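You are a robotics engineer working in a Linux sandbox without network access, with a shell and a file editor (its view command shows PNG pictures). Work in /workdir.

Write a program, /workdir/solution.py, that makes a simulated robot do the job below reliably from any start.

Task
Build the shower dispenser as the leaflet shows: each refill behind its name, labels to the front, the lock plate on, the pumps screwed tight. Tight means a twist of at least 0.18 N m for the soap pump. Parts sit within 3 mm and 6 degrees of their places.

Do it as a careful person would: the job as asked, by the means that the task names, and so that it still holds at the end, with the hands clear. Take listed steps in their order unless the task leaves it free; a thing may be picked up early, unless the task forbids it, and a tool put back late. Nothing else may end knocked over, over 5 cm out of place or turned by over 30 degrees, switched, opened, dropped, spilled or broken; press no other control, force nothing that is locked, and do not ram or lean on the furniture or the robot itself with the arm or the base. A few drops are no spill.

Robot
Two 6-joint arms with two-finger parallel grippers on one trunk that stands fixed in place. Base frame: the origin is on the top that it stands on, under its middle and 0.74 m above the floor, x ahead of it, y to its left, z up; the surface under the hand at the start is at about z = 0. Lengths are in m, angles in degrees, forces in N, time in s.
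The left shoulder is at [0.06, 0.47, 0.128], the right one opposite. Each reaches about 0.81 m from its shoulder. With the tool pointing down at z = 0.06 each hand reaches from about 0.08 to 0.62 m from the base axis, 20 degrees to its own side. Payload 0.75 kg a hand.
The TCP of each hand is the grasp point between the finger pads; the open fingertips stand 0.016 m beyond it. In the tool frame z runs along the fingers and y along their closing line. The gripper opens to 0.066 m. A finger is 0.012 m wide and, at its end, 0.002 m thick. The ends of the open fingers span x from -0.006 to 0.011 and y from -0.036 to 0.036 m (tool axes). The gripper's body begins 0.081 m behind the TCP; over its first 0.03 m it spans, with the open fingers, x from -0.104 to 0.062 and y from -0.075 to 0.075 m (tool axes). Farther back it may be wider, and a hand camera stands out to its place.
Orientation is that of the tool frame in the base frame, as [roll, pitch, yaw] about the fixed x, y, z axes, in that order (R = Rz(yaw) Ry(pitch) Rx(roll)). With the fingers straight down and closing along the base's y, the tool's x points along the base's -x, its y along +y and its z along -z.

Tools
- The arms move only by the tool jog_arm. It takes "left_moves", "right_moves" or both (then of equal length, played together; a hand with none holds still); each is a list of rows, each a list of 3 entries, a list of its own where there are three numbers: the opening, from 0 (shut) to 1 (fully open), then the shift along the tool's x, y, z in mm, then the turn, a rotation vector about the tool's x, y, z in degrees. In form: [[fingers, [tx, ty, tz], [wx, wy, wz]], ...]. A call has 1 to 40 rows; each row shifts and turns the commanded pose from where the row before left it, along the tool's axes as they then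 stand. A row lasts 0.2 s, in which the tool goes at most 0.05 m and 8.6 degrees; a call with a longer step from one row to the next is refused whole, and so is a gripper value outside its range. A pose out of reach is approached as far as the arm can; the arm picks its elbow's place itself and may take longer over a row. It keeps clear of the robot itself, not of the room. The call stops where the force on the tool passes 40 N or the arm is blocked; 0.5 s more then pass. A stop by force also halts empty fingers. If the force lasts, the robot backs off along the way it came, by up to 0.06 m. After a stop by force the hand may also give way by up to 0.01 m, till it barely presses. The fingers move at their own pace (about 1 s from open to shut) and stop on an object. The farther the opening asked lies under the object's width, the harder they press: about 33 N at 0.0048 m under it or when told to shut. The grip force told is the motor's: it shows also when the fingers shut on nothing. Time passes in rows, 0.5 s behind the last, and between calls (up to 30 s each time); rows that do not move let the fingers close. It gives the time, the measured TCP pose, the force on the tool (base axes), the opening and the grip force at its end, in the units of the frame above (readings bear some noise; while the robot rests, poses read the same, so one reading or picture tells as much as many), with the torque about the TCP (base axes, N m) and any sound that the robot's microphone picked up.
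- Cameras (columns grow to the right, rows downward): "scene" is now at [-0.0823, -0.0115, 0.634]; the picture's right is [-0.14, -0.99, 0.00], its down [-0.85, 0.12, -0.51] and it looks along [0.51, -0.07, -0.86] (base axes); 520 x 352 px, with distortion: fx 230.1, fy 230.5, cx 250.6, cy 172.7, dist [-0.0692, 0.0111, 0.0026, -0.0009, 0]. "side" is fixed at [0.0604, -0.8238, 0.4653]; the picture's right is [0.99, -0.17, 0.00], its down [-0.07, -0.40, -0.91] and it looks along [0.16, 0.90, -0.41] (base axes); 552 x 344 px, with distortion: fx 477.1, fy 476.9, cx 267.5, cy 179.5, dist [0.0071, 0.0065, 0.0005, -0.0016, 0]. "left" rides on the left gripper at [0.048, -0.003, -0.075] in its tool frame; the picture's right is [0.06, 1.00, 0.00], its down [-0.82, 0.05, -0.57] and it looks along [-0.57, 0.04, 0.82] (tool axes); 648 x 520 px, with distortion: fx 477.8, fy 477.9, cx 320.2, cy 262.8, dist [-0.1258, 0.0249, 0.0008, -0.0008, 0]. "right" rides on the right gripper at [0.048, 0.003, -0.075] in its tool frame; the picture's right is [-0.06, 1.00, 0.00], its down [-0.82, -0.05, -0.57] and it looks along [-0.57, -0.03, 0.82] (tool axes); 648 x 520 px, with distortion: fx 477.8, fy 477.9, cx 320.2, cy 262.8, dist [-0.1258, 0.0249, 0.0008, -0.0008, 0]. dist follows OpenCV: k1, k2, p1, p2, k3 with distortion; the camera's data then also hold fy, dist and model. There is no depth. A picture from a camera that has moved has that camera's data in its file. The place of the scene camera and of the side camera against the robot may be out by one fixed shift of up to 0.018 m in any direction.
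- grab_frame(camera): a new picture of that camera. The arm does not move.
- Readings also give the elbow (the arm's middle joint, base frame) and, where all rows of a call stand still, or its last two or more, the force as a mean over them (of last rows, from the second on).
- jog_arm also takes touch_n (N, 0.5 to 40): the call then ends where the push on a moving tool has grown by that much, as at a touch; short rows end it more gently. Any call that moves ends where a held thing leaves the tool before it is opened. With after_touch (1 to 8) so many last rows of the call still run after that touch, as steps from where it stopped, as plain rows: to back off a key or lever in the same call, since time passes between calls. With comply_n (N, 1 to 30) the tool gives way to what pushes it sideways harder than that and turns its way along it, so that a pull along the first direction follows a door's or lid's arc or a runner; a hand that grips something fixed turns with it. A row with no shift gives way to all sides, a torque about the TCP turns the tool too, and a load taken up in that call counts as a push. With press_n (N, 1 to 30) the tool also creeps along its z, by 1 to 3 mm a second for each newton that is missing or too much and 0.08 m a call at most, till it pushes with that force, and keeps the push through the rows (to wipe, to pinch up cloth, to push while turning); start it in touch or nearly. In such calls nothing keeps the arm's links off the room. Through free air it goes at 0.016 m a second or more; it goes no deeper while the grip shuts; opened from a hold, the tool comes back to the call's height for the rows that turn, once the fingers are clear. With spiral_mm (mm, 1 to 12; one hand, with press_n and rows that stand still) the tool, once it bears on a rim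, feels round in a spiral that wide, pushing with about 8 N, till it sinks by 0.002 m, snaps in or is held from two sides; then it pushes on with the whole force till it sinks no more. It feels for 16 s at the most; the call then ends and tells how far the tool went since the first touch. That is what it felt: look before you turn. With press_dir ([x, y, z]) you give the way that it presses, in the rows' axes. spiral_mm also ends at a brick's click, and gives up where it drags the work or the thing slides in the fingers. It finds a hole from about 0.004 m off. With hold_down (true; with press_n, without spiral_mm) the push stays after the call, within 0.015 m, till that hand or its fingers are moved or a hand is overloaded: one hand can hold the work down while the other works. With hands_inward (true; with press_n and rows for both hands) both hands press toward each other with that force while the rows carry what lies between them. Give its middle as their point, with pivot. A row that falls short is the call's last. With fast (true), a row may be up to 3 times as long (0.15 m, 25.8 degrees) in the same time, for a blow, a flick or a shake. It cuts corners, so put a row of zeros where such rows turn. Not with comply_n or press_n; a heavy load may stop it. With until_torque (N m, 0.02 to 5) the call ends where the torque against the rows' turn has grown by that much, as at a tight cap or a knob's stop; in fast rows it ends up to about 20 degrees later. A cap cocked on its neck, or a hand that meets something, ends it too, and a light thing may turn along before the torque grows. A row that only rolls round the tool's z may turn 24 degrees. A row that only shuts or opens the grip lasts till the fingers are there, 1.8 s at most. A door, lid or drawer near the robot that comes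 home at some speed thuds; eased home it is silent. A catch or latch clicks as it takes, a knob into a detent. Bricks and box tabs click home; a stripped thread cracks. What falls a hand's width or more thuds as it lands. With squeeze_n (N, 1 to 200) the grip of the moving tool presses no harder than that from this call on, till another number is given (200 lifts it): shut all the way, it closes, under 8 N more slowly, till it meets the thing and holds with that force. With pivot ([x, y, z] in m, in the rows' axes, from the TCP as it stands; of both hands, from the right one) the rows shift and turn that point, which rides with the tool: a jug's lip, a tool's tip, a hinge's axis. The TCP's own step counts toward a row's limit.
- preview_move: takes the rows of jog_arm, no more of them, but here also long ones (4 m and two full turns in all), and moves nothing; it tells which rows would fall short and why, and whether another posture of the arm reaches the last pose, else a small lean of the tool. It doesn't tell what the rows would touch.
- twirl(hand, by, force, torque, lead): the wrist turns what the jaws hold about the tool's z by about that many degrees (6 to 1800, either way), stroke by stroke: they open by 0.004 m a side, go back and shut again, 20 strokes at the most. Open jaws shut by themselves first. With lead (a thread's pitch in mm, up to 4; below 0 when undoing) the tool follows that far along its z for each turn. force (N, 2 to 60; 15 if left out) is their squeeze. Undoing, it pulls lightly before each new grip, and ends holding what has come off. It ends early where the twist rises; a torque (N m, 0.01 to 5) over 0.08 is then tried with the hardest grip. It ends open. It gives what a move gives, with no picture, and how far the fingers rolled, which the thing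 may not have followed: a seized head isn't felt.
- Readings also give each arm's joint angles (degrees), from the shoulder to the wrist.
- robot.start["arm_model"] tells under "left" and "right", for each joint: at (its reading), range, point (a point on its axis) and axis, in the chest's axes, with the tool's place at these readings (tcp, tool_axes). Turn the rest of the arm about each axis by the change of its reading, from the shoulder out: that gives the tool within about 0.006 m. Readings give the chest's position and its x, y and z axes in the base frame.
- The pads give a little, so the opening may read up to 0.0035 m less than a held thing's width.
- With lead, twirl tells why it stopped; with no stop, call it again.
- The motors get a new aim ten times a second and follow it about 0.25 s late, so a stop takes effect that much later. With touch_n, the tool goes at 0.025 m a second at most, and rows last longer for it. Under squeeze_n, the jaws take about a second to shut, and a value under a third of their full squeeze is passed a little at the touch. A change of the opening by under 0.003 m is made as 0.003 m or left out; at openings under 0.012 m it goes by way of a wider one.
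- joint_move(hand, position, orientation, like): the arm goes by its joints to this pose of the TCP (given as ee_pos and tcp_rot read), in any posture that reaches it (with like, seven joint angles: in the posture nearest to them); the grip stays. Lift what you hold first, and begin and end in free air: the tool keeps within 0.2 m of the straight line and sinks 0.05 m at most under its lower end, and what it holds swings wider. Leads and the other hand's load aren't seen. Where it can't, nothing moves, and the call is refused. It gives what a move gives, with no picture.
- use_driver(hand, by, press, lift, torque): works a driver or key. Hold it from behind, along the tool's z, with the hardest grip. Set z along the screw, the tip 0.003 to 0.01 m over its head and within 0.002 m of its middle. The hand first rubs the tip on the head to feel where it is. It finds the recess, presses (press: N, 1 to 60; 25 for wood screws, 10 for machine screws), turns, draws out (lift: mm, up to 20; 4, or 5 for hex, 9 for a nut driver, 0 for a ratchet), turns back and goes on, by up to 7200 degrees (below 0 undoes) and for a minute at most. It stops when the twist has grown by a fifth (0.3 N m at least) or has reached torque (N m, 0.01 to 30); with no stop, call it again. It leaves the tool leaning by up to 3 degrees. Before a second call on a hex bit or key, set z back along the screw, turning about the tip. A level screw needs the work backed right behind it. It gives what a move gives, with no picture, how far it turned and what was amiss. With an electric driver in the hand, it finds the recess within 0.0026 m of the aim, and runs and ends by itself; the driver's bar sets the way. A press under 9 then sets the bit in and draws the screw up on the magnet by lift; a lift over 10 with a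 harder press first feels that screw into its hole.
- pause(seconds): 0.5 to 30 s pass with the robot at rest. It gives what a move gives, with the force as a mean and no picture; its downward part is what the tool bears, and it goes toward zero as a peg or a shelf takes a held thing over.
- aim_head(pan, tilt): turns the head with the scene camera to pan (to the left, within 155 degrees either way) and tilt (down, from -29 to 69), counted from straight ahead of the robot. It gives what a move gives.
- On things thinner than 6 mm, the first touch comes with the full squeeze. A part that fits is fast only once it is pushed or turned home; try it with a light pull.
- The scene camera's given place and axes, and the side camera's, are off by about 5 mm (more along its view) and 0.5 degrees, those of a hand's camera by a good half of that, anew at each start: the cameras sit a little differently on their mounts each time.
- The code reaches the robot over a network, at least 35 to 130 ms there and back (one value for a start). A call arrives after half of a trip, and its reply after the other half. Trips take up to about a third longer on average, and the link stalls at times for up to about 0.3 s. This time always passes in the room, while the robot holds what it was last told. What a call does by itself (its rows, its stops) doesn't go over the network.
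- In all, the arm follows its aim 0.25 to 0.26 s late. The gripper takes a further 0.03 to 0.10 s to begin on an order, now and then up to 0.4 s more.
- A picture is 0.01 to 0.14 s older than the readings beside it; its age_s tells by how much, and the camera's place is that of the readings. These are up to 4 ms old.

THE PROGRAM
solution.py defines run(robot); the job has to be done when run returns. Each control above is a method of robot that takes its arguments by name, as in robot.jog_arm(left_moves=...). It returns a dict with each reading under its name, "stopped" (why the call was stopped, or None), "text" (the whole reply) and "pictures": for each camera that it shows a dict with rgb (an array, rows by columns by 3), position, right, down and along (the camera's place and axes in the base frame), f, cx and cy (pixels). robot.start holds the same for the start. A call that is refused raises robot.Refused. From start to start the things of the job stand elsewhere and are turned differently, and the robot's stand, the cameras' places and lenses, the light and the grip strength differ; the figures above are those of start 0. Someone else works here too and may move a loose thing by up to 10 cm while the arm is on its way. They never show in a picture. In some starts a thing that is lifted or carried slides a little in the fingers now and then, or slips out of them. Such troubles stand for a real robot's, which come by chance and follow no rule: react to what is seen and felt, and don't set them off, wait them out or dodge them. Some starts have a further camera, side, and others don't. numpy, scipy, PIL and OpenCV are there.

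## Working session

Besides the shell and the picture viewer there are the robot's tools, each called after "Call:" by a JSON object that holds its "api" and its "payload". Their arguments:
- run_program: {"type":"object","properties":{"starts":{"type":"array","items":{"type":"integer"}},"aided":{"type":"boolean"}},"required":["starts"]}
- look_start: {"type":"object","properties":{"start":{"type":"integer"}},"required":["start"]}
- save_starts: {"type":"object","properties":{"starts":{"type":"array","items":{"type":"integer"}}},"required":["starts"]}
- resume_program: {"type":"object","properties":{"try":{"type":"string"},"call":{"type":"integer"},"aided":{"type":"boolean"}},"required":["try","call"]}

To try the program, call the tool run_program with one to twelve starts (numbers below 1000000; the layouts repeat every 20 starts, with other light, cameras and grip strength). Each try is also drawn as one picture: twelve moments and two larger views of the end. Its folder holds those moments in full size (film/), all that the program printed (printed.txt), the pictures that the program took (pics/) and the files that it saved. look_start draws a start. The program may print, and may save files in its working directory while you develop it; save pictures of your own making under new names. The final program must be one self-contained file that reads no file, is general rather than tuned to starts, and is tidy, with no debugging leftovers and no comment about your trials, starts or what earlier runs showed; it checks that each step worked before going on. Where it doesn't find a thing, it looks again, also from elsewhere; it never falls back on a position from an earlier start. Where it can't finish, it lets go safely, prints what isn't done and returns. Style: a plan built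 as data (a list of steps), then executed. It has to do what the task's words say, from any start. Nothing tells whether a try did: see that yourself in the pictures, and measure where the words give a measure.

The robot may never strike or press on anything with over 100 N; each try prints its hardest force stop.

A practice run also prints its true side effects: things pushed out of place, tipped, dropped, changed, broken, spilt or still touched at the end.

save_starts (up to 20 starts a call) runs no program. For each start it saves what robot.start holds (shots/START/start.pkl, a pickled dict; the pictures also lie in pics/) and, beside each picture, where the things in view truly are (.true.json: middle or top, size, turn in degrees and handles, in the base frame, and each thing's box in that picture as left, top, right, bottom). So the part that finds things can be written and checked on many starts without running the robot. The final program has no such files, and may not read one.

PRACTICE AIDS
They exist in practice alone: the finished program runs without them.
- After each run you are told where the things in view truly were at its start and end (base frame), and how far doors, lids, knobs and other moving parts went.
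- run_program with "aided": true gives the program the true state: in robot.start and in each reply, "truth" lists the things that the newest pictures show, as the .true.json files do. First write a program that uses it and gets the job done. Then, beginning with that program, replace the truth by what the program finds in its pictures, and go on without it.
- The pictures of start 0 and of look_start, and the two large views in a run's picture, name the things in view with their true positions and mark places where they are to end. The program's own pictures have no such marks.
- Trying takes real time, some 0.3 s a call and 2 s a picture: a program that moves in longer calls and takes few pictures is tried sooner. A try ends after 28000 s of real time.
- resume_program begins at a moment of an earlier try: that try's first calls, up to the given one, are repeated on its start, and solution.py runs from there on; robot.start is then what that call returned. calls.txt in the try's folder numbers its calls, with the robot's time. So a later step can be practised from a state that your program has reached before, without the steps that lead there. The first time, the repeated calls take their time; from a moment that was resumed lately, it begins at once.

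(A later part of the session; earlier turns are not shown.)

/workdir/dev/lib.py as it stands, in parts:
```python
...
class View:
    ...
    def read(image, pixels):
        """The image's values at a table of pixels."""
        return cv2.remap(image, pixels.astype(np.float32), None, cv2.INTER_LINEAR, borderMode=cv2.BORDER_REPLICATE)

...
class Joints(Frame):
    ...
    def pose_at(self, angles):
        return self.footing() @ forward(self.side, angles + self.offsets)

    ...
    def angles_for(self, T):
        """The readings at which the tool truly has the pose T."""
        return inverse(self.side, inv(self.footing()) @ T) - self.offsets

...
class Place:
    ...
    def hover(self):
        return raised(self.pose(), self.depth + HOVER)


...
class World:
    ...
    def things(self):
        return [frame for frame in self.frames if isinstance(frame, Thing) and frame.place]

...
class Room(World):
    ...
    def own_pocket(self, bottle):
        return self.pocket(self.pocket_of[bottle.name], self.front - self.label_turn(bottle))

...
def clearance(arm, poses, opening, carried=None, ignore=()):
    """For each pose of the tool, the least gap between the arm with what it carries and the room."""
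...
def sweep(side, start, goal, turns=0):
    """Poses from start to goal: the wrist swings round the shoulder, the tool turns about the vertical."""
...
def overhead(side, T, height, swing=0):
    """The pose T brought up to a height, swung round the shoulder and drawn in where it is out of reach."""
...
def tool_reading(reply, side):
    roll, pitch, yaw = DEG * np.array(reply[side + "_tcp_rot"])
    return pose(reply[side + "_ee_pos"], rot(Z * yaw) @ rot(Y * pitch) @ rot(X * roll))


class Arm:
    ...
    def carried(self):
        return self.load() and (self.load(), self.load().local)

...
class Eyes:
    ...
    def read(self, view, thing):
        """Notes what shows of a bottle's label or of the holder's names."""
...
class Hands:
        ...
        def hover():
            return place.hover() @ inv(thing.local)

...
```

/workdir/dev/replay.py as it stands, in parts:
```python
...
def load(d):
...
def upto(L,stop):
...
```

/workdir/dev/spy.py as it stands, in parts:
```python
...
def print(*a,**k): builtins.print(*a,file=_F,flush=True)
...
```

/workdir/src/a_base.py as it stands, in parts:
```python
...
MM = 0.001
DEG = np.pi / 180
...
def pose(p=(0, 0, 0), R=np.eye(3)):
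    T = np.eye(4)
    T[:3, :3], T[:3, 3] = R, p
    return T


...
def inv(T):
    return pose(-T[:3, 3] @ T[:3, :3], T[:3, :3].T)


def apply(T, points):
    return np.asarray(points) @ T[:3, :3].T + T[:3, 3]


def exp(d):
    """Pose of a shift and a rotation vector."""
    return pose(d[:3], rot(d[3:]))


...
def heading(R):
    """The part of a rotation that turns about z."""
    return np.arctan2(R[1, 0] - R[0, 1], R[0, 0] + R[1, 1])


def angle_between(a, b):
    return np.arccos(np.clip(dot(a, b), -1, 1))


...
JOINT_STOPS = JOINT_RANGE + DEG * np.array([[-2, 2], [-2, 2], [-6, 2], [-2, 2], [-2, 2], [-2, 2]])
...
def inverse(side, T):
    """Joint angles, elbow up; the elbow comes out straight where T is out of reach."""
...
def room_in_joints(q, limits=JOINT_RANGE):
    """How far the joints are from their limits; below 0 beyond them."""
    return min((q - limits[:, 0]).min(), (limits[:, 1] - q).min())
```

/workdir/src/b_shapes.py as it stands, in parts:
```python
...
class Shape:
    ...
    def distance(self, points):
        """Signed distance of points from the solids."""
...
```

```bash
cd /workdir; cat src/h_eyes.py; cat src/e_room.py
```

```text
# ---------------------------------------------------------------- looking

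HEAD_AIMS = ((0, 62), (30, 60), (-30, 60))
OVERVIEWS = ((0.28, 0.25), (0.14, 0.14), (0.36, 0.06), (0.36, -0.06), (0.14, -0.14), (0.28, -0.3))
PLAIN, SURE, MATCHED, MISSING = 0.75, 0.62, 0.47, 0.35
IN_GRIP = {"bottle": spread(2, 0.4, 2, 0.4, 2.5, 0.35), "plate": spread(2, 0.4, 2, 2.5, 2.5, 1),
           "pump": spread(2, 0.5, 2, 2.5, 2.5, 2.5)}


def play_of(thing):
    """How far a thing may have shifted unseen."""
    if thing.held():
        return 3 * IN_GRIP[thing.kind]
    if thing.kind == "pump":
        return spread(3, 3, 4, 4, 4, 30)
    if thing.parent:
        return spread(0.7, 0.7, 4, 1.5, 1.5, 1.5)
    return spread(5, 5, 0, 0, 0, 4) if thing.kind in ("holder", "stand") else spread(5, 5, 3, 3, 3, 5)


class Eyes:
    """Finds the things, keeps their poses true and reads their labels."""

    def __init__(self, robot, room, arms):
        self.robot, self.room, self.arms = robot, room, arms
        self.head = Frame(room, None, np.eye(4), PLAY)
        self.rng = np.random.default_rng(0)
        self.signs = {0: {}, np.pi: {}}
        self.begin_anew()

    def refit(self, view, thing, fit):
        """A clearly better fit, if the thing, what it stands in or the camera may have shifted; else the old one."""
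        before = self.room.covariance.copy()
        thing.loosen(play_of(thing))
        if thing.parent and not thing.held():
            thing.root().loosen(play_of(thing.root()))
        (view.camera.parent or view.camera).loosen(4 * PLAY)
        wide = self.room.fit(view, thing, guesses=thing.slides() if thing.held() else ())
        least = max(fit["score"] + (0.04 if thing.held() else 0.1), MATCHED)
        if wide and wide["score"] > least and wide["count"] > 0.8 * fit["count"]:
            return wide
        self.room.covariance = before
        return fit

    def fit_in_turn(self, view, things, doubted):
        fits = {}
        for thing in things:
            fit = self.room.fit(view, thing)
            astray = fit and not thing.parent and fit["score"] < MATCHED and view.share(thing.shape, fit) > 0.6
            if astray or (fit and thing in doubted):
                fit = self.refit(view, thing, fit)
            if fit:
                fits[thing] = fit
                if fit["score"] > MATCHED:
                    self.room.learn(thing, view.camera, fit)
        return fits

    def track(self, view, doubted=()):
        """Corrects the poses by a picture, and gives the score of each thing that should show in it.

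        While the camera's place is vague, a thing may be taken for its neighbour; so each is tried first.
        """
        room = self.room
        sizes = {thing: len(view.outline(thing.shape, room.relation(thing, view.camera)[0],
                                         room.screens(view, thing))["points"])
                 for thing in room.parts if thing.place and thing is not room.leaflet}
        things = sorted((thing for thing in sizes if sizes[thing] >= 30), key=sizes.get, reverse=True)
        vague = things and np.trace(room.doubt(things[0], view.camera)[:3, :3]) > 0.015 ** 2
        before, outcomes = room.state(), []
        for first in range(len(things) if vague else 1):
            room.restore(before)
            fits = self.fit_in_turn(view, things[first:] + things[:first], doubted)
            outcomes.append((sum((MATCHED - fit["score"]) * fit["count"] for fit in fits.values()), fits, room.state()))
        _, fits, after = cheapest(outcomes)[0]
        room.restore(after)
        return {thing: fit["score"] for thing, fit in fits.items()}

    def read(self, view, thing):
        """Notes what shows of a bottle's label or of the holder's names."""
        T, others = self.room.relation(thing, view.camera)[0], self.room.screens(view, thing)
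        if thing.kind == "holder":
            for turn, x in itertools.product(self.signs, POCKETS):
                light = view.patch(T @ pose(x * MM * X) @ turned(Z * turn), SIGN, others)
                if light is not None:
                    self.signs[turn][x] = refill_of_hue(hue_of(light))
        if thing.kind == "bottle" and np.linalg.norm(T[:3, 3]) < 0.38:
            for face in range(4):
                light = view.patch(T @ turned(Z * face * np.pi / 2), LABEL, others)
                if light is not None:
                    white = refill_of_hue(hue_of(light)) == "conditioner"
                    ink = ink_in(light) if thing.name == "conditioner" else float(white)
                    self.room.ink[thing].setdefault(face, []).append(ink)

    def hand_view(self, arm):
        self.room.redraw_holder()
        view = arm.view()
        view.cover_fingers(arm.opening)
        view.cover_balls(arm.other.balls())
        return view

    def scene_view(self, aim=HEAD_AIMS[0]):
        self.room.redraw_holder()
        if aim != self.aim:
            self.robot.aim_head(pan=aim[0], tilt=aim[1])
        picture = self.robot.grab_frame(camera="scene")["pictures"]["scene"]
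        if aim != self.aim:
            self.head.seat(None, picture_pose(picture), spread(11, 11, 12, 0.5, 0.5, 0.5))
        view = View(picture, self.head)
        for arm in self.arms:
            view.cover_balls(arm.balls())
        if aim != self.aim:
            self.track(view)
        self.aim = aim
        return view

    def see_fingers(self, arm):
        """Finds where a hand's camera sits from the look of the open fingers."""
        fit = arm.view().fit(finger_shape(arm.opening), self.room.relation(arm.tool, arm.camera)[0],
                             self.room.doubt(arm.tool, arm.camera))
        if fit and fit["score"] > MATCHED:
            self.room.learn(arm.tool, arm.camera, fit)
            self.mounted.add(arm)

    def look(self, arm, *subjects):
        """Looks with a hand's camera, and makes sure that the subjects are where they should be."""
        view = self.hand_view(arm)
        scores = self.track(view, subjects)
        for thing in scores:
            if scores[thing] > MATCHED:
                self.read(view, thing)
        for thing in subjects:
            if thing in scores and max(scores[other] for other in scores if other.rides_on(thing)) < MISSING:
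                if thing.held():
                    arm.doubts += 1
                    thing.loosen(8 * IN_GRIP[thing.kind])
                else:
                    thing.lose()
                raise Trouble(f"the {thing.name} is not where it was")
        return scores

    def glance(self):
        """Makes sure by the head's camera that nothing on the table has been moved."""
        view, room = self.scene_view(), self.room
        for thing in room.parts:
            if thing.place and thing.parent is None:
                fit = room.fit(view, thing, spread(3, 3, 1, 0.5, 0.5, 1))
                if fit and fit["score"] < SURE and view.share(thing.shape, fit) > 0.5:
                    merit, _, best = self.detect(view, thing)
                    better = merit > MATCHED and best["score"] > fit["score"] + 0.15
                    if better and apart(view.camera.pose() @ best["pose"], thing.pose())[0] < 0.01:
                        thing.loosen(play_of(thing))
                    elif better or fit["score"] < MISSING:
                        thing.lose()
                        raise Trouble(f"the {thing.name} has been moved")

    def go_and_see(self, arms, points, facing=None, **options):
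        """Takes a hand to a vantage from which all the points show."""
        things = [(thing.shape, inv(thing.pose())) for thing in self.room.things()] if len(points) > 1 else []
        choices = [choice for arm in arms if not arm.load()
                   for choice in vantages(arm, np.mean(points, 0), facing, self.rng, **options)]
        for _, arm, T in cheapest(choices):
            eye = apply(T, arm.camera.local[:3, 3])
            if (not any(shape.hides(apply(back, points), apply(back, eye)).any() for shape, back in things)
                    and clearance(arm, [T], FULL_OPENING)[0] > 0.03 and arm.way_to(T)):
                arm.open_wide()
                arm.travel(T)
                return arm
        return None

    def inspect(self, arm, thing):
        """Looks at a thing from close by."""
        if not self.go_and_see([arm], [thing.middle()]):
            raise Trouble(f"the {thing.name} can't be looked at")
        if self.look(arm, thing).get(thing, 0) > MATCHED:
            self.close_looks[arm].append(thing)

    def inspect_field(self, thing, T, field):
        """Looks at a field that faces -y in the frame T of a thing; False if there is no vantage."""
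        T = thing.pose() @ T
        corners = [(x * field["half"][0], -field["out"] - 3, field["height"] + z * field["half"][1])
                   for x, z in itertools.product((-1.4, 0, 1.4), (-1.2, 1.2))]
        arm = self.go_and_see(self.arms, apply(T, MM * np.array(corners)), -T[:3, 1])
        if arm:
            self.look(arm, thing)
        return arm is not None

    def peek(self, arm, base):
        """Looks at the holder or the stand from a little aside, past the thing in the hand."""
        view, room = self.hand_view(arm), self.room

        def edges_seen(shift):
            T = pose(-shift) @ base.pose()
            return len(view.outline(base.shape, inv(view.camera.pose()) @ T, room.screens(view, base, T))["points"])

        shifts = self.rng.uniform((-0.08, -0.08, 0), (0.08, 0.08, 0.05), (40, 3))
        for shift in sorted(shifts, key=edges_seen, reverse=True):
            T = pose(shift) @ arm.pose()
            if (joint_room(arm, [T]) > 4 * DEG and clearance(arm, [T], arm.opening, arm.carried())[0] > 0.01
                    and arm.way_to(T)):
                arm.travel(T)
                self.look(arm, base)
                return

    def match(self, view, thing, place):
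        """The merit of a place for a thing, the place and the fit there."""
        T = place.pose()
        shape = thing.shape if place.parent is self.room.holder else SOUGHT.get(thing.name, thing.shape)
        doubt = level_doubt(T, np.hypot(place.sigma, spread(5, 5, 6, 1.5, 1.5, 4)))
        fit = view.fit(shape, inv(view.camera.pose()) @ T, doubt, self.room.screens(view, thing, T))
        if not fit or (thing.kind == "bottle" and refill_of_hue(hue_of(view.inside(fit["edges"]))) != thing.name):
            return 0, place, fit
        return fit["score"] * min(view.share(shape, fit) / 0.7, 1) ** 0.5, place, fit

    def detect(self, view, thing, closely=False):
        """The best match for a thing at rest anywhere in the picture; closely, also askew on other things."""
        room, shape = self.room, SOUGHT.get(thing.name, thing.shape)
        others = [other for other in room.things() if other.kind != "wall" and not other.rides_on(thing)]
        matches = [(0, None, None)] + [self.match(view, thing, place) for place in room.sockets(thing)]
        for attitudes, step, sigma in RESTS[thing.kind]:
            if closely or max(match[0] for match in matches) < SURE:
                poses = view.without(others).scan(shape, attitudes, step)
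                poses = (T for T in poses if thing is room.leaflet or room.gap(thing, T) > -0.012)
                for T in itertools.islice(poses, 12):
                    if thing.kind in ("holder", "stand") and dot(T[:3, 0], thing.pose()[:3, 0]) < 0:
                        T = T @ turned(Z * np.pi)
                    matches.append(self.match(view, thing, Place(None, T, sigma)))
        if closely and max(match[0] for match in matches) < PLAIN:
            tiles = thing.middle()[:2] + TILE * np.array(list(itertools.product((-0.5, 0.5), repeat=2)))
            poses = view.scan(shape, tumbled(thing, self.rng), 0.007, tiles, Ground(others))
            askew = [self.match(view, thing, Place(None, T, ASKEW, 0.05)) for T in itertools.islice(poses, 40)]
            matches += [(merit - 0.05, place, fit) for merit, place, fit in askew
                        if fit and room.gap(thing, view.camera.pose() @ fit["pose"]) > -0.025]
        return max(matches, key=lambda match: match[0])

    def find(self, view, thing, least, closely=False):
        merit, place, fit = self.detect(view, thing, closely)
        if merit > least:
            thing.put(place)
            if place.parent is None:
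                thing.loosen(spread(30, 30, 0, 0, 0, 15))
            self.room.learn(thing, view.camera, fit)
            thing.loosen(place.sigma / 2)
            self.room.note_found(thing)
            self.read(view, thing)
        return merit > least

    def overview(self, arms, point):
        arm = self.go_and_see(arms, [point], distances=(0.28, 0.36))
        if arm:
            view = self.hand_view(arm)
            self.track(view)
            return view
        return None

    def search_round(self, thing):
        """Looks closely round the place where a stray thing was seen last, or seems to be."""
        place, T = thing.place, thing.pose()
        for least in (SURE, SURE, MATCHED + 0.05, MATCHED + 0.05):
            thing.lose()
            view = self.overview(self.arms, np.r_[thing.middle()[:2], 0.05])
            if view and self.find(view, thing, least, closely=True):
                return
        if place:
            thing.put(Place(None, T, ASKEW, place.depth))

    def search(self, views, least):
        """Looks through one view after another till nothing is lost."""
        for view in filter(None, views):
            absent = set()
            for thing in self.lost():
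                if thing.name not in absent and not self.find(view, thing, least):
                    absent.add(thing.name)
            if not self.lost():
                return

    def lost(self):
        return [thing for thing in self.room.parts if not thing.place and thing not in self.unfound]

    def locate(self):
        """Finds whatever isn't located: with the head, then with the hands' cameras."""
        if not self.lost():
            return
        for arm in self.arms:
            arm.park()
        self.search(map(self.scene_view, HEAD_AIMS), SURE)
        for thing in self.room.parts:
            if thing.strayed:
                self.search_round(thing)
            thing.strayed = False
        if self.lost():
            self.search((self.overview([self.arms[y < 0]], (x, y, 0.03)) for x, y in OVERVIEWS), MATCHED + 0.05)
        self.unfound.update(self.lost())

    def begin_anew(self):
        """Forgets what it has made out of the cameras and the arms, and where things stand on the table."""
        for frame in self.room.frames:
            frame.reset()
        self.aim, self.unfound, self.mounted = None, set(), set()
        self.close_looks = {arm: [] for arm in self.arms}
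# ---------------------------------------------------------------- the things of the job and their places

ON_TABLE = spread(3, 3, 0.2, 0.1, 0.1, 2)
ON_REST = spread(3, 3, 2, 2, 2, 2)
ASKEW = spread(5, 5, 8, 8, 8, 8)
LYING = turned(X * np.pi / 2)
COLLAR = 0.087
REST_HEIGHT = 0.016
LOOSE_PUMP = 0.038
INKED = 0.12


def spun(T, turn, step):
    """A pose turned about the vertical, step by step, through that many degrees."""
    return [turned(Z * angle * DEG) @ T for angle in range(0, turn, step)]


def tumbled(thing, rng):
    """Attitudes, at random, in which a fallen thing may lean on others."""
    count, most = {"bottle": (900, 120), "plate": (1800, 55), "pump": (1500, 130)}[thing.kind]
    return [turned(Z * yaw) @ turned(X * tilt) @ turned(Z * roll) @ pose(-thing.shape.centre())
            for yaw, tilt, roll in DEG * rng.uniform(0, (360, most, 360), (count, 3))]


LAID = {"bottle": [pose(0.0239 * Z) @ LYING @ T for T in spun(pose(-0.05 * Z), 360, 90)],
        "plate": [np.eye(4)],
        "pump": [pose(0.0154 * Z) @ LYING @ turned(Z * roll * DEG) @ pose(-COLLAR * Z) for roll in (-67, 67)]}
# The ways in which a thing lies on the table: its attitudes, the grid step to try them at, and their doubt.
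RESTS = {
    "leaflet": [(spun(turned(Z * -135 * DEG) @ turned(X * -30 * DEG), 90, 4), 0.012, spread(3, 3, 2, 1, 1, 2))],
    "holder": [(spun(np.eye(4), 180, 5), 0.01, ON_TABLE)],
    "stand": [(spun(np.eye(4), 180, 9), 0.01, ON_TABLE)],
    "bottle": [(spun(np.eye(4), 90, 18), 0.008, ON_TABLE),
               (spun(LAID["bottle"][0], 360, 12), 0.008, spread(3, 3, 2, 2, 2, 3))],
    "plate": [(spun(pose(height * Z), 180, 5), 0.008, ON_REST) for height in (REST_HEIGHT, 0)],
    "pump": [(spun(T, 360, 12), 0.006, spread(3, 3, 3, 6, 6, 6)) for T in LAID["pump"]],
}
SOUGHT = {"lock plate": plate_shape(CREAM), "pump": pump_shape(DARK),
          **{name: bottle_shape(refill["tint"]) for name, refill in REFILLS.items()}}


class Ground:
    """The heights of the table and of the things on it."""
    CELL, CORNER = 0.003, np.array([-0.3, -0.75])

    def __init__(self, things):
        self.heights = np.zeros((500, 400), np.float32)
        solids = [corners for thing in things for corners in apply(thing.pose(), thing.shape.corners())]
        for corners in sorted(solids, key=lambda corners: corners[:, 2].max()):
            cv2.fillConvexPoly(self.heights, cv2.convexHull(self.cells(corners)), corners[:, 2].max())
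        self.heights = cv2.erode(self.heights, np.ones((3, 3)))

    def cells(self, points):
        return np.clip((points[..., :2] - self.CORNER) / self.CELL, 0, (399, 499)).astype(np.int32)

    def lift(self, points):
        """How far each row of points has to rise to rest on the ground."""
        cells = self.cells(points)
        return (self.heights[cells[..., 1], cells[..., 0]] - points[..., 2]).max(-1)


class Room(World):
    """All things, and the places that they can take."""

    def __init__(self):
        super().__init__()
        for kind, table in (("fixture", FIXTURES), ("wall", WALLS)):
            for name, (position, shape) in table.items():
                Thing(self, name, kind, shape).put(Place(None, pose(position), EXACT))
        self.leaflet = Thing(self, "leaflet", "leaflet", leaflet_shape())
        self.holder = Thing(self, "holder", "holder", holder_shape())
        self.stand = Thing(self, "pump stand", "stand", stand_shape())
        self.bottles = [Thing(self, name, "bottle", bottle_shape()) for name in REFILLS]
        self.plate = Thing(self, "lock plate", "plate", plate_shape())
        self.pumps = [Thing(self, "pump", "pump", pump_shape()) for _ in REFILLS]
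        self.plate_rest = Thing(self, "plate rest", "fixture", PLATE_REST)
        self.parts = [self.leaflet, self.holder, self.stand, *self.bottles, self.plate, *self.pumps]
        self.front = None
        self.pocket_of = {}
        self.ink = {bottle: {} for bottle in self.bottles}

    def note_found(self, thing):
        """A bottle that is found anew may show any face."""
        if thing.kind == "bottle":
            self.ink[thing] = {}
        self.note_rest()

    def note_rest(self):
        """A plate that lies level a little above the table lies on its rest."""
        T = self.plate.pose()
        if self.plate.place and self.plate.place.parent is None and T[2, 2] > 0.998 and 0.008 < T[2, 3] < 0.025:
            self.plate_rest.put(Place(None, pose((*T[:2, 3], REST_HEIGHT)) @ turned(Z * heading(T)), EXACT))

    def redraw_holder(self):
        """Fits the holder's shape to what is known of its front and to what stands in it."""
        filled = [PITCH * round(bottle.local[0, 3] / MM / PITCH) for bottle in self.bottles
                  if bottle.parent is self.holder]
        self.holder.shape = holder_shape([] if self.front is None else [-np.cos(self.front)], filled)

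    def label_turn(self, bottle):
        """The turn from a bottle's -y face to the one with its label; None while that isn't known."""
        ink = {face: np.median(readings) for face, readings in self.ink[bottle].items()}
        inked = [face for face in ink if ink[face] > INKED]
        unread = [face for face in range(4) if face not in ink]
        if inked or len(unread) == 1:
            return np.pi / 2 * (max(inked, key=ink.get) if inked else unread[0])
        return None

    def pocket(self, x, turn):
        return Place(self.holder, pose(MM * np.array([x, 0, POCKET_FLOOR])) @ turned(Z * turn),
                     spread(1, 1, 2, 1, 1, 1.5), 0.026)

    def own_pocket(self, bottle):
        return self.pocket(self.pocket_of[bottle.name], self.front - self.label_turn(bottle))

    def plate_seat(self, turn):
        return Place(self.holder, pose(POST_SHOULDER * MM * Z) @ turned(Z * turn), spread(1, 1, 3, 1, 1, 1), 0.024)

    def neck(self, bottle, turn, cost=0):
        """The place of a loose pump on a bottle, its spout turned that far from the front."""
        turn += self.front - heading(bottle.local)
        return Place(bottle, pose(LOOSE_PUMP * Z) @ turned(Z * turn), spread(1, 1, 3, 1.5, 1.5, 5), 0.081, cost)

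    def stand_holes(self, pump):
        """The free holes of the stand, each with several ways for the spout to point."""
        taken = [other.local[1, 3] for other in self.pumps if other is not pump and other.parent is self.stand]
        return [Place(self.stand, pose((0, y * MM, 0.012)) @ turned(Z * turn * DEG), spread(2, 2, 1, 2, 2, 12), 0.062)
                for y in STAND_HOLES if all(abs(y * MM - other) > 0.03 for other in taken)
                for turn in range(0, 360, 30)]

    def pump_on(self, bottle):
        return next((pump for pump in self.pumps if pump.parent is bottle), None)

    def pinned(self, thing):
        """Whether a part that was put on later keeps a thing in the holder."""
        over = {"bottle": self.plate.parent is self.holder, "plate": any(map(self.pump_on, self.bottles))}
        return thing.parent is self.holder and over[thing.kind]

    def sockets(self, thing):
        """The places on other things in which a thing may be found."""
        places = []
        if thing.kind == "pump" and self.stand.place:
            places += self.stand_holes(thing)
        if self.front is not None and self.holder.place:
            if thing.kind == "pump":
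                places += [self.neck(bottle, turn * DEG) for bottle in self.bottles for turn in range(0, 360, 20)
                           if bottle.parent is self.holder and self.pump_on(bottle) in (None, thing)]
            if thing.kind == "bottle":
                places += [self.pocket(x, 0) for x in POCKETS]
            if thing.kind == "plate":
                places += [self.plate_seat(0)]
        return places

    def gap(self, thing, T):
        """How far a thing's edges, at the pose T, are from all else."""
        points = apply(T, thing.shape.table[::3, :3])
        return min(other.shape.distance(apply(inv(other.pose()), points)).min()
                   for other in self.things() if not other.rides_on(thing))

    def spots(self, thing, attitude=np.eye(4)):
        """Free places on the table for a thing in this attitude, the near and roomy ones first."""
        places = []
        for x, y in itertools.product(np.arange(0.08, 0.45, 0.04), np.arange(-0.32, 0.37, 0.04)):
            for T in pose((x, y, 0)) @ spun(attitude, 360, 45):
                gap = self.gap(thing, T)
                if gap > 0.02:
                    cost = 2 * apart(T, thing.pose())[0] + 1.5 * max(1 - gap / 0.08, 0)
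                    places.append(Place(None, T, spread(3, 3, 1, 1, 1, 3), 0, cost))
        return sorted(places, key=lambda place: place.cost)

    def stops(self, thing):
        """Places at which a thing can be set down upright to be taken anew."""
        if thing.kind == "pump":
            return self.stand_holes(thing)
        rest = thing is self.plate and self.plate_rest.place
        return [Place(None, rest.local @ turned(Z * turn), ON_REST) for turn in (0, np.pi) if rest] + self.spots(thing)

    def beds(self, thing):
        """Places at which a thing can be laid down, on the side that is lowest now."""
        return self.spots(thing, max(LAID[thing.kind], key=lambda T: dot(T[2, :3], thing.pose()[2, :3])))
```

```bash
cd /workdir; grep -n -E "^#(7[0-9]|8[0-9]|9[0-9]|10[0-9]|1[1-3][0-9]) " runs/030_start170/spy.txt | cut -c1-220; python - <<'E'
import cv2,numpy as np
ims=[cv2.imread(f'/workdir/runs/030_start170/v{n:03d}.jpg') for n in (87,91,93,100)]
ims=[cv2.resize(i,(648,520)) for i in ims]
cv2.imwrite('/workdir/tmp/m.png',np.vstack([np.hstack(ims[:2]),np.hstack(ims[2:])]))
E
```

```text
44:#77   lowered [-0.88  0.08 -0.63  0.11  0.41 -0.04] [-1.5, 0.0, 3.6]
45:#78   see *body  0.73{-1.8 -0.7 0.7 -0.2 t1/1} pump 0.77 pump  0.21 pump 0.63 lock  0.96
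46:#81   see pump 0.75 pump 0.83 *body  0.75{-2.5 -2.5 -0.6 -0.3 t0/0} pump  0.29 lock  0.94 holde 0.90
47:#81   set [-0.18 -0.5  -0.61 -0.04 -0.12 -0.11]
48:#81 t=154 cpu=47 STEP put the conditioner behind its name
49:#81  pick conditioner left tilt 10
50:#84   see *condi 0.87{-3.5 -0.7 0.1 0.1 t0/0}
51:#87   see *condi 0.85{-3.5 -0.7 0.1 0.1 t0/0}
52:#91   see *condi 0.88{-3.2 -0.6 0.2 -0.1 t0/0}
53:#91   picked 0.0476 in hand [-0.67  0.01 -0.24  0.07  0.09 -0.  ]
54:#91  set_down conditioner on holder [324.44 -23.41  14.09]
55:#93   see *condi 0.10{-7.0 -14.2 2.2 -0.1 t1/37} pump 0.81 body  0.78 pump  0.32
57:#97  set_down conditioner on holder [324.33 -23.53  14.07]
58:#100   see pump  0.44 *condi 0.09{-6.4 -14.0 4.2 0.1 t0/32} pump 0.87 pump 0.88
60:#104 SHED conditioner
61:#105   lower from [-5.48 -1.55 50.47  0.2  -0.12 -0.14]
62:#116   lowered [ 2.34 -0.88 -9.41  0.05 -0.44 -0.47] [0.9, -3.8, 7.5]
63:#122   detect conditioner 0.81 (None, array([311.38, 388.54,  16.23]), '', 94)
64:#124   see shamp 0.84 holde 0.69
65:#124   detect conditioner+ 0.92 (None, array([307.99, 379.99,  20.57]), '', 91)
66:#126   see *condi 0.87{-2.2 -1.2 -0.7 -0.3 t90/90} shamp 0.91
67:#128   see *condi 0.81{-2.0 -1.0 -1.0 -0.3 t90/90}
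68:#128  pick conditioner left tilt 60
69:#132   see *condi 0.88{-2.1 -1.5 -0.7 -0.2 t90/90}
70:#136   see *condi 0.87{-2.1 -1.6 -0.5 -0.2 t90/90}
```

View /workdir/tmp/m.png

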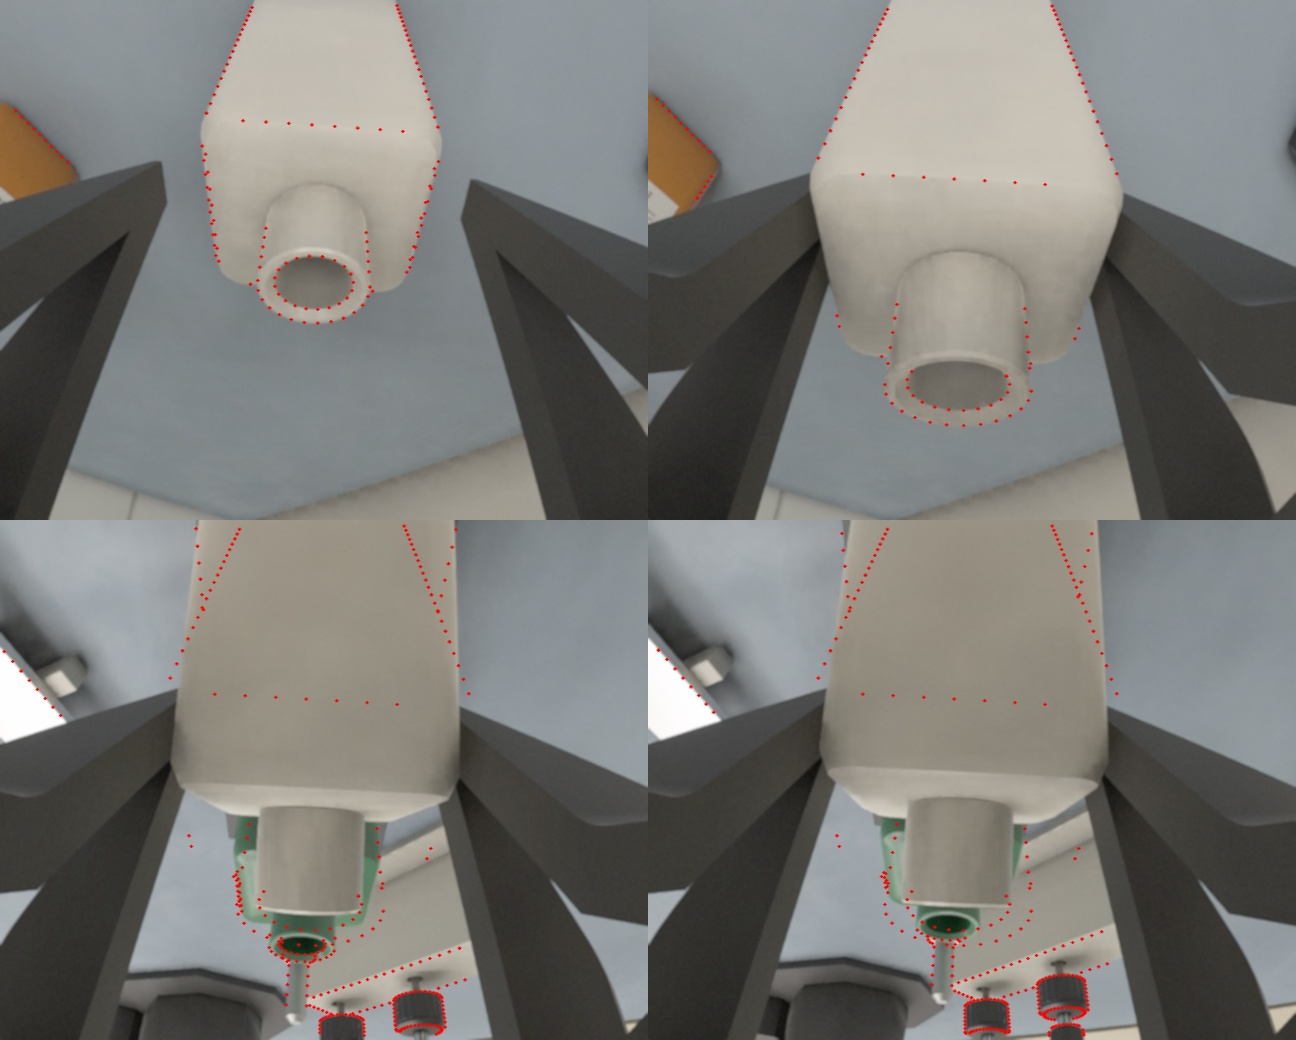

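```bash
cd /workdir; export OMP_NUM_THREADS=1 OPENBLAS_NUM_THREADS=1; cat > tmp/l10.py <<'E'
import sys; sys.path.insert(0,'/workdir/dev')
exec(open('/workdir/dev/replay.py').read())
L=load('030_start170')
job=upto(L,91)
arm=job.arms[0]; room=job.room
th=arm.load()
print(th.name, arm.pose()[:3,3], th.pose()[:3,3])
for t in room.things():
    print(t.name, np.round(t.pose()[:3,3],3), round(heading(t.pose())/DEG))
n,k,o=L[92]
print(n,o['stopped'],o['text'][:300])
rows=k['left_moves']
T=tool_reading(L[90][2],'left')
for r in rows:
    T=T@exp(np.r_[np.array(r[1])*MM,np.array(r[2])*DEG])
    q=inverse('left',T)
    P=arm.joints.pose_at(q)
    B=P@th.local
    gaps={}
    pts=apply(B,th.shape.table[::2,:3])
    for t in room.things():
        if t is not th:
            gaps[t.name]=t.shape.distance(apply(inv(t.pose()),pts)).min()
    nm=min(gaps,key=gaps.get)
    print(np.round(B[:3,3],3),'tilt',round(angle_between(B[:3,2],Z)/DEG),'yaw',round(heading(B)/DEG),nm,round(gaps[nm]*1000),np.round(q/DEG))
for t in L[0][2]['truth']: print(t['name'],t.get('centre'),t.get('size'),t.get('yaw'))
E
python tmp/l10.py; grep -n -B2 -A12 "FIXTURES\b" src/b_shapes.py | head -80
```

```text
replay ends at 92 jog_arm
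conditioner [0.23 0.3  0.12] [0.23 0.29 0.03]
mast [0. 0. 0.] 0
left base [0.06 0.47 0.  ] 0
right base [ 0.06 -0.47  0.  ] 0
left wall [0.   0.59 0.  ] 0
right wall [ 0.   -0.61  0.  ] 0
back wall [0.63 0.   0.  ] 0
leaflet [ 0.49 -0.04  0.  ] -83
holder [ 0.32 -0.02  0.  ] 71
pump stand [ 0.32 -0.28  0.  ] -64
shampoo [0.37 0.22 0.  ] 73
body wash [ 0.3  -0.1   0.01] 71
conditioner [0.23 0.29 0.03] 41
lock plate [ 0.15 -0.    0.02] 96
pump [ 0.32 -0.28  0.01] 26
pump [ 0.38 -0.25  0.01] 26
pump [ 0.26 -0.3   0.01] 26
plate rest [ 0.15 -0.    0.02] 96
jog_arm None time_s: 175.4
left_ee_pos: [0.3244, -0.0272, 0.1323]
left_tcp_rot: [178.2, 7.9, 70.3]
left_ft_force: [-7.7, 13.0, -5.4]
left_ft_torque: [-0.13, 0.05, 0.09]
left_opening: 0.0476
left_finger_force: 23.4
left_joint angles: [60.3, 40.8, 0.0, 46.6, 4.8, 86.2, -49.4]
left_elbow: [0.179, 0.261, 0.316]
righ
[0.24 0.28 0.03] tilt 1 yaw 33 shampoo 90 [-56. -13. 128.  14.  66. -93.]
[0.24 0.27 0.03] tilt 1 yaw 27 shampoo 76 [-56. -11. 125.  14.  65. -87.]
[0.25 0.25 0.03] tilt 1 yaw 20 shampoo 63 [-56.  -8. 123.  14.  64. -80.]
[0.26 0.23 0.03] tilt 1 yaw 13 shampoo 52 [-57.  -6. 120.  13.  63. -73.]
[0.27 0.22 0.03] tilt 1 yaw 6 shampoo 45 [-57.  -4. 117.  12.  62. -67.]
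[0.27 0.2  0.03] tilt 1 yaw -1 shampoo 39 [-57.  -1. 114.  12.  62. -60.]
[0.28 0.19 0.03] tilt 1 yaw -7 shampoo 35 [-57.   1. 111.  11.  61. -53.]
[0.29 0.17 0.03] tilt 1 yaw -14 shampoo 36 [-58.   3. 108.  10.  61. -46.]
[0.29 0.16 0.03] tilt 1 yaw -21 holder 25 [-58.   5. 105.   9.  61. -39.]
[0.29 0.14 0.03] tilt 1 yaw -28 holder 16 [-58.   8. 102.   8.  62. -32.]
[0.3  0.13 0.03] tilt 1 yaw -35 holder 5 [-58.  10.  99.   7.  62. -25.]
[0.3  0.11 0.03] tilt 1 yaw -41 holder -4 [-58.  12.  95.   6.  63. -17.]
[0.31 0.1  0.04] tilt 1 yaw -48 holder -4 [-59.  15.  92.   4.  64. -10.]
[0.31 0.08 0.04] tilt 1 yaw -55 holder -3 [-59.  17.  88.   3.  65.  -3.]
[0.31 0.07 0.04] tilt 1 yaw -62 holder -2 [-59.  19.  84.   2.  66.   4.]
[0.31 0.05 0.04] tilt 1 yaw -69 holder -1 [-59.  22.  80.   1.  68.  11.]
[0.31 0.04 0.04] tilt 1 yaw -76 holder 0 [-59.  25.  76.  -1.  70.  18.]
[0.32 0.03 0.04] tilt 1 yaw -82 holder 0 [-60.  27.  71.  -2.  72.  24.]
[0.32 0.01 0.04] tilt 1 yaw -89 holder 1 [-60.  30.  67.  -3.  75.  31.]
[0.32 0.   0.04] tilt 1 yaw -96 holder 2 [-60.  33.  61.  -4.  78.  37.]
[ 0.32 -0.01  0.04] tilt 1 yaw -103 holder 3 [-60.  36.  55.  -5.  81.  44.]
[ 0.32 -0.02  0.04] tilt 1 yaw -110 holder 4 [-61.  40.  49.  -5.  85.  50.]
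[ 0.32 -0.02  0.04] tilt 1 yaw -110 holder 4 [-61.  40.  49.  -5.  85.  50.]
dispenser holder [0.327, -0.021, 0.07] [0.29, 0.084, 0.14] -109.0
shampoo refill [0.368, 0.225, 0.06] [0.048, 0.048, 0.119] -108.0
conditioner refill [0.233, 0.294, 0.06] [0.048, 0.048, 0.119] 41.0
body wash refill [0.287, 0.192, 0.06] [0.048, 0.048, 0.119] -88.0
lock plate [0.158, -0.001, 0.019] [0.28, 0.042, 0.006] -84.0
soap pump [0.267, -0.307, 0.07] [0.031, 0.044, 0.116] 27.0
soap pump [0.324, -0.278, 0.07] [0.031, 0.044, 0.116] 27.0
soap pump [0.383, -0.247, 0.07] [0.031, 0.044, 0.116] 27.0
pump stand [0.321, -0.27, 0.037] [0.09, 0.18, 0.074] -63.0
plate rest [0.158, -0.001, 0.008] [0.102, 0.068, 0.016] -84.0
leaflet [0.591, -0.025, 0.133] [0.42, 0.193, 0.265] -83.0
247-                          ((-39, -6, -16), (39, 6, -8))])
248-SPOUT = plain_shape([SPOUT_BOX])
249:FIXTURES = {
250-    "mast": ((0, 0, 0), plain_shape(rods=[(0, 50, 0, 110), (-25, 40, 110, 250), (-65, 42, 250, 400)])),
251-    "left base": (SHOULDER["left"] * (1, 1, 0), ARM_BASE),
252-    "right base": (SHOULDER["right"] * (1, 1, 0), ARM_BASE),
253-}
254-WALLS = {
255-    "left wall": ((0, 0.59, 0), plain_shape([((-500, 0, 0), (900, 300, 900))])),
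256-    "right wall": ((0, -0.61, 0), plain_shape([((-500, -300, 0), (900, 0, 900))])),
257-    "back wall": ((0.63, 0, 0), plain_shape([((0, -900, 0), (300, 900, 900))])),
258-}
259-
260-
261-def balls_in_box(low, high, radius):
```

View /workdir/runs/030_start170/pics/000_scene.png

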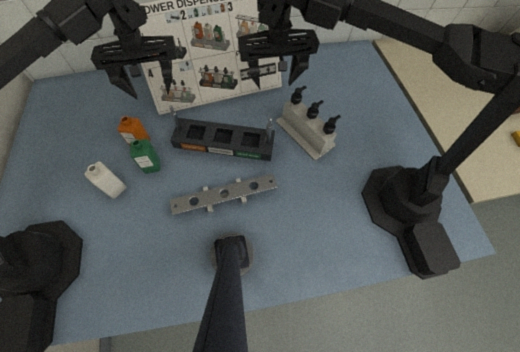

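```bash
cd /workdir; export OMP_NUM_THREADS=1 OPENBLAS_NUM_THREADS=1; sed -n 261,295p src/b_shapes.py; grep -n "HOVER" src/*.py | head; cat > tmp/l10b.py <<'E'
import sys; sys.path.insert(0,'/workdir/dev')
exec(open('/workdir/dev/replay.py').read())
L=load('030_start170')
job=upto(L,91)
arm=job.arms[0]; room=job.room
th=arm.load()
place=room.own_pocket(th)
goal=place.hover()@inv(th.local); start=arm.pose(); opening=arm.opening; carried=arm.carried(); height=0
margins=(0.025, 0.012, 0.004)
ends, routes = clearance(arm, [start, goal], opening, carried), []
print('ends',ends)
for swing, rise in itertools.product((0, 0.15, -0.15), (None, 0, 0.04, 0.08, 0.12, 0.17)):
    stops = [start, goal]
    if rise is not None:
        level = max(start[2, 3], goal[2, 3], height) + rise
        stops[1:1] = [overhead(arm.side, start, level), overhead(arm.side, goal, level, swing)]
    elif swing or min(start[2, 3], goal[2, 3]) < height:
        continue
    for turns in (0, 1, -1):
        legs = [sweep(arm.side, a, b, turns * (i == len(stops) // 2 - 1))
                for i, (a, b) in enumerate(itertools.pairwise(stops))]
        angles = np.array([arm.joints.angles_for(T) for T in sum(legs, [start])])
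        if room_in_joints(angles) > -20 * DEG and abs(np.diff(angles, axis=0)).max() < 30 * DEG:
            break
    else:
        print(swing,rise,'no'); continue
    angles = np.clip(angles[1:], *JOINT_STOPS.T)
    poses = [arm.joints.pose_at(q) for q in angles]
    gaps = clearance(arm, poses, opening, carried)
    eased = [np.linalg.norm([T[:3, 3] - end[:3, 3] for T in poses], axis=1) * 0.2 + gap - 0.002
             for end, gap in zip((start, goal), ends)]
    margin = np.where(gaps < np.minimum(*eased), gaps, np.inf).min()
    print(swing,rise,'margin %.4f'%margin,(gaps<0.012).sum(), np.round(gaps*1000).astype(int).tolist())
E
python tmp/l10b.py
```

```text
def balls_in_box(low, high, radius):
    """Balls (x, y, z, radius; m) that fill a box given in mm."""
    ticks = [np.linspace(a + radius, b - radius, int(np.ceil((b - a - 2 * radius) / (1.5 * radius))) + 1)
             if b - a > 2 * radius else [(a + b) / 2] for a, b in zip(low, high)]
    return MM * np.array([(*point, radius) for point in itertools.product(*ticks)])


def one_finger():
    balls = []
    for z in (15, 10, 5, 0, -6, -13, -21, -30, -40, -52, -66):
        share = min((16 - z) / 58, 1)
        inner, outer = 6 * share, 2 + 27 * share
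        radius = max((outer - inner) / 2, 1.5)
        balls.append(balls_in_box((-1 - 26 * share, inner, z), (9 + 11 * share, outer, z), radius))
    return np.vstack(balls)


def finger_balls(opening):
    balls = FINGER_BALLS + (0, opening / 2, 0, 0)
    return np.r_[balls, balls * (1, -1, 1, 1)]


FINGER_BALLS = one_finger()
HAND_BALLS = np.vstack([balls_in_box((-26, -77, -112), (18, 77, -76), 18),
                        balls_in_box((15, -14, -98), (62, 14, -70), 14),
                        balls_in_box((-36, -28, -225), (26, 28, -105), 29),
                        balls_in_box((-108, -24, -142), (-30, 24, -97), 20)]) + (0, 0, 0, 7 * MM)
CARRIED_BALLS = {
    "bottle": np.r_[balls_in_box((-24.5, -24.5, 0), (24.5, 24.5, 100), 10), [[0, 0, 0.11, 0.011]]],
    "plate": balls_in_box((-141, -22, -1), (141, 22, 7), 5),
    "pump": np.r_[balls_in_box((-3, -3, 0), (3, 3, 78), 3), balls_in_box((-15, -15, 75), (15, 15, 116), 10),
                  balls_in_box((-4, -30, 108), (4, -9, 116), 4)],
}


src/d_world.py:6:HOVER = 0.014
src/d_world.py:97:        return raised(self.pose(), self.depth + HOVER)
src/f_plan.py:172:            poses = [P, raised(P, depth + HOVER), backed(arm, P, 0.025), backed(arm, P)]
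src/f_plan.py:197:        start = source.hover() if source else raised(thing.pose(), 0 if holder else thing.place.depth + HOVER)
src/i_hands.py:69:        clear = thing.pose()[2, 3] + max(thing.place.depth + HOVER, 0.03)
replay ends at 92 jog_arm
ends [0.02 0.02]
0 None margin 0.0045 8 [25, 31, 32, 34, 35, 36, 29, 31, 23, 15, 6, 4, 6, 7, 8, 9, 10, 11, 12, 14, 15, 16]
0 0 margin 0.0076 1 [8, 18, 28, 39, 48, 41, 36, 29, 31, 31, 24, 17, 16, 16, 16, 16, 16, 16, 16, 16, 16, 16, 16, 16]
0 0.04 margin -0.0003 4 [9, 3, 0, 10, 20, 30, 41, 42, 37, 31, 32, 41, 49, 37, 25, 20, 23, 29, 32, 39, 48, 56, 51, 41, 32, 32, 16]
0 0.08 margin -0.0036 6 [9, 4, 0, -2, -4, 6, 15, 24, 34, 43, 60, 55, 54, 59, 60, 50, 38, 30, 29, 34, 38, 40, 46, 55, 64, 65, 51, 45, 39, 35, 16]
0 0.12 margin -0.0037 7 [8, 2, -1, -3, -4, -3, 5, 14, 22, 31, 39, 80, 80, 80, 80, 80, 75, 66, 59, 55, 56, 59, 61, 62, 66, 71, 77, 80, 77, 62, 49, 42, 36, 16]
0 0.17 margin -0.0037 9 [8, 2, -1, -3, -4, -3, 0, 4, 11, 18, 25, 32, 39, 80, 80, 80, 80, 80, 80, 80, 80, 80, 80, 80, 80, 80, 80, 80, 80, 80, 80, 80, 77, 71, 56, 45, 37, 16]
0.15 0 margin -0.0146 8 [8, 18, 29, 39, 43, 32, 25, 14, 12, 20, 18, 16, 14, 2, -14, -14, -15, -5, 7, 16, 16, 16, 16, 16, 16, 16, 16]
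0.15 0.04 margin -0.0142 10 [9, 3, 0, 10, 21, 31, 41, 34, 27, 17, 14, 22, 32, 27, 15, 2, -13, -14, -14, -5, 6, 17, 24, 32, 41, 48, 40, 32, 24, 16]
0.15 0.08 margin -0.0036 12 [9, 4, 0, -2, -4, 6, 16, 25, 35, 44, 52, 43, 40, 42, 48, 40, 29, 17, 4, -3, -3, -3, -1, 7, 15, 21, 26, 37, 46, 51, 42, 29, 16]
0.15 0.12 margin -0.0037 7 [8, 2, -1, -3, -4, -3, 6, 14, 23, 32, 40, 79, 73, 70, 70, 72, 67, 60, 52, 45, 39, 37, 38, 37, 37, 38, 39, 41, 35, 37, 48, 58, 50, 33, 16]
0.15 0.17 margin -0.0037 9 [8, 2, -1, -3, -4, -3, 0, 4, 11, 18, 25, 33, 40, 80, 80, 80, 80, 80, 80, 80, 80, 80, 80, 80, 80, 80, 80, 80, 80, 80, 69, 54, 44, 42, 50, 59, 54, 35, 16]
-0.15 0 margin -0.0057 5 [8, 18, 28, 38, 54, 51, 47, 45, 48, 42, 34, 28, 23, 20, 18, 17, 16, 16, 16, 16, 16, 8, 8, -6, 2, 16, 16]
-0.15 0.04 margin -0.0034 9 [9, 3, 0, 9, 19, 29, 40, 52, 48, 46, 51, 62, 62, 54, 51, 55, 57, 56, 56, 56, 46, 30, 17, 9, 9, -3, -3, 8, 20, 16]
-0.15 0.08 margin -0.0036 8 [9, 4, 0, -2, -4, 5, 14, 23, 33, 42, 68, 65, 68, 75, 73, 64, 60, 61, 67, 77, 80, 80, 71, 59, 48, 42, 39, 23, 11, 10, 17, 24, 16]
-0.15 0.12 margin -0.0037 7 [8, 2, -1, -3, -4, -3, 5, 13, 21, 30, 38, 80, 80, 80, 80, 80, 80, 80, 80, 80, 80, 80, 80, 80, 80, 80, 80, 80, 63, 45, 30, 22, 23, 27, 16]
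-0.15 0.17 margin -0.0037 9 [8, 2, -1, -3, -4, -3, 0, 4, 10, 17, 24, 31, 38, 46, 80, 80, 80, 80, 80, 80, 80, 80, 80, 80, 80, 80, 80, 80, 80, 80, 80, 80, 80, 62, 45, 34, 31, 31, 16]
```

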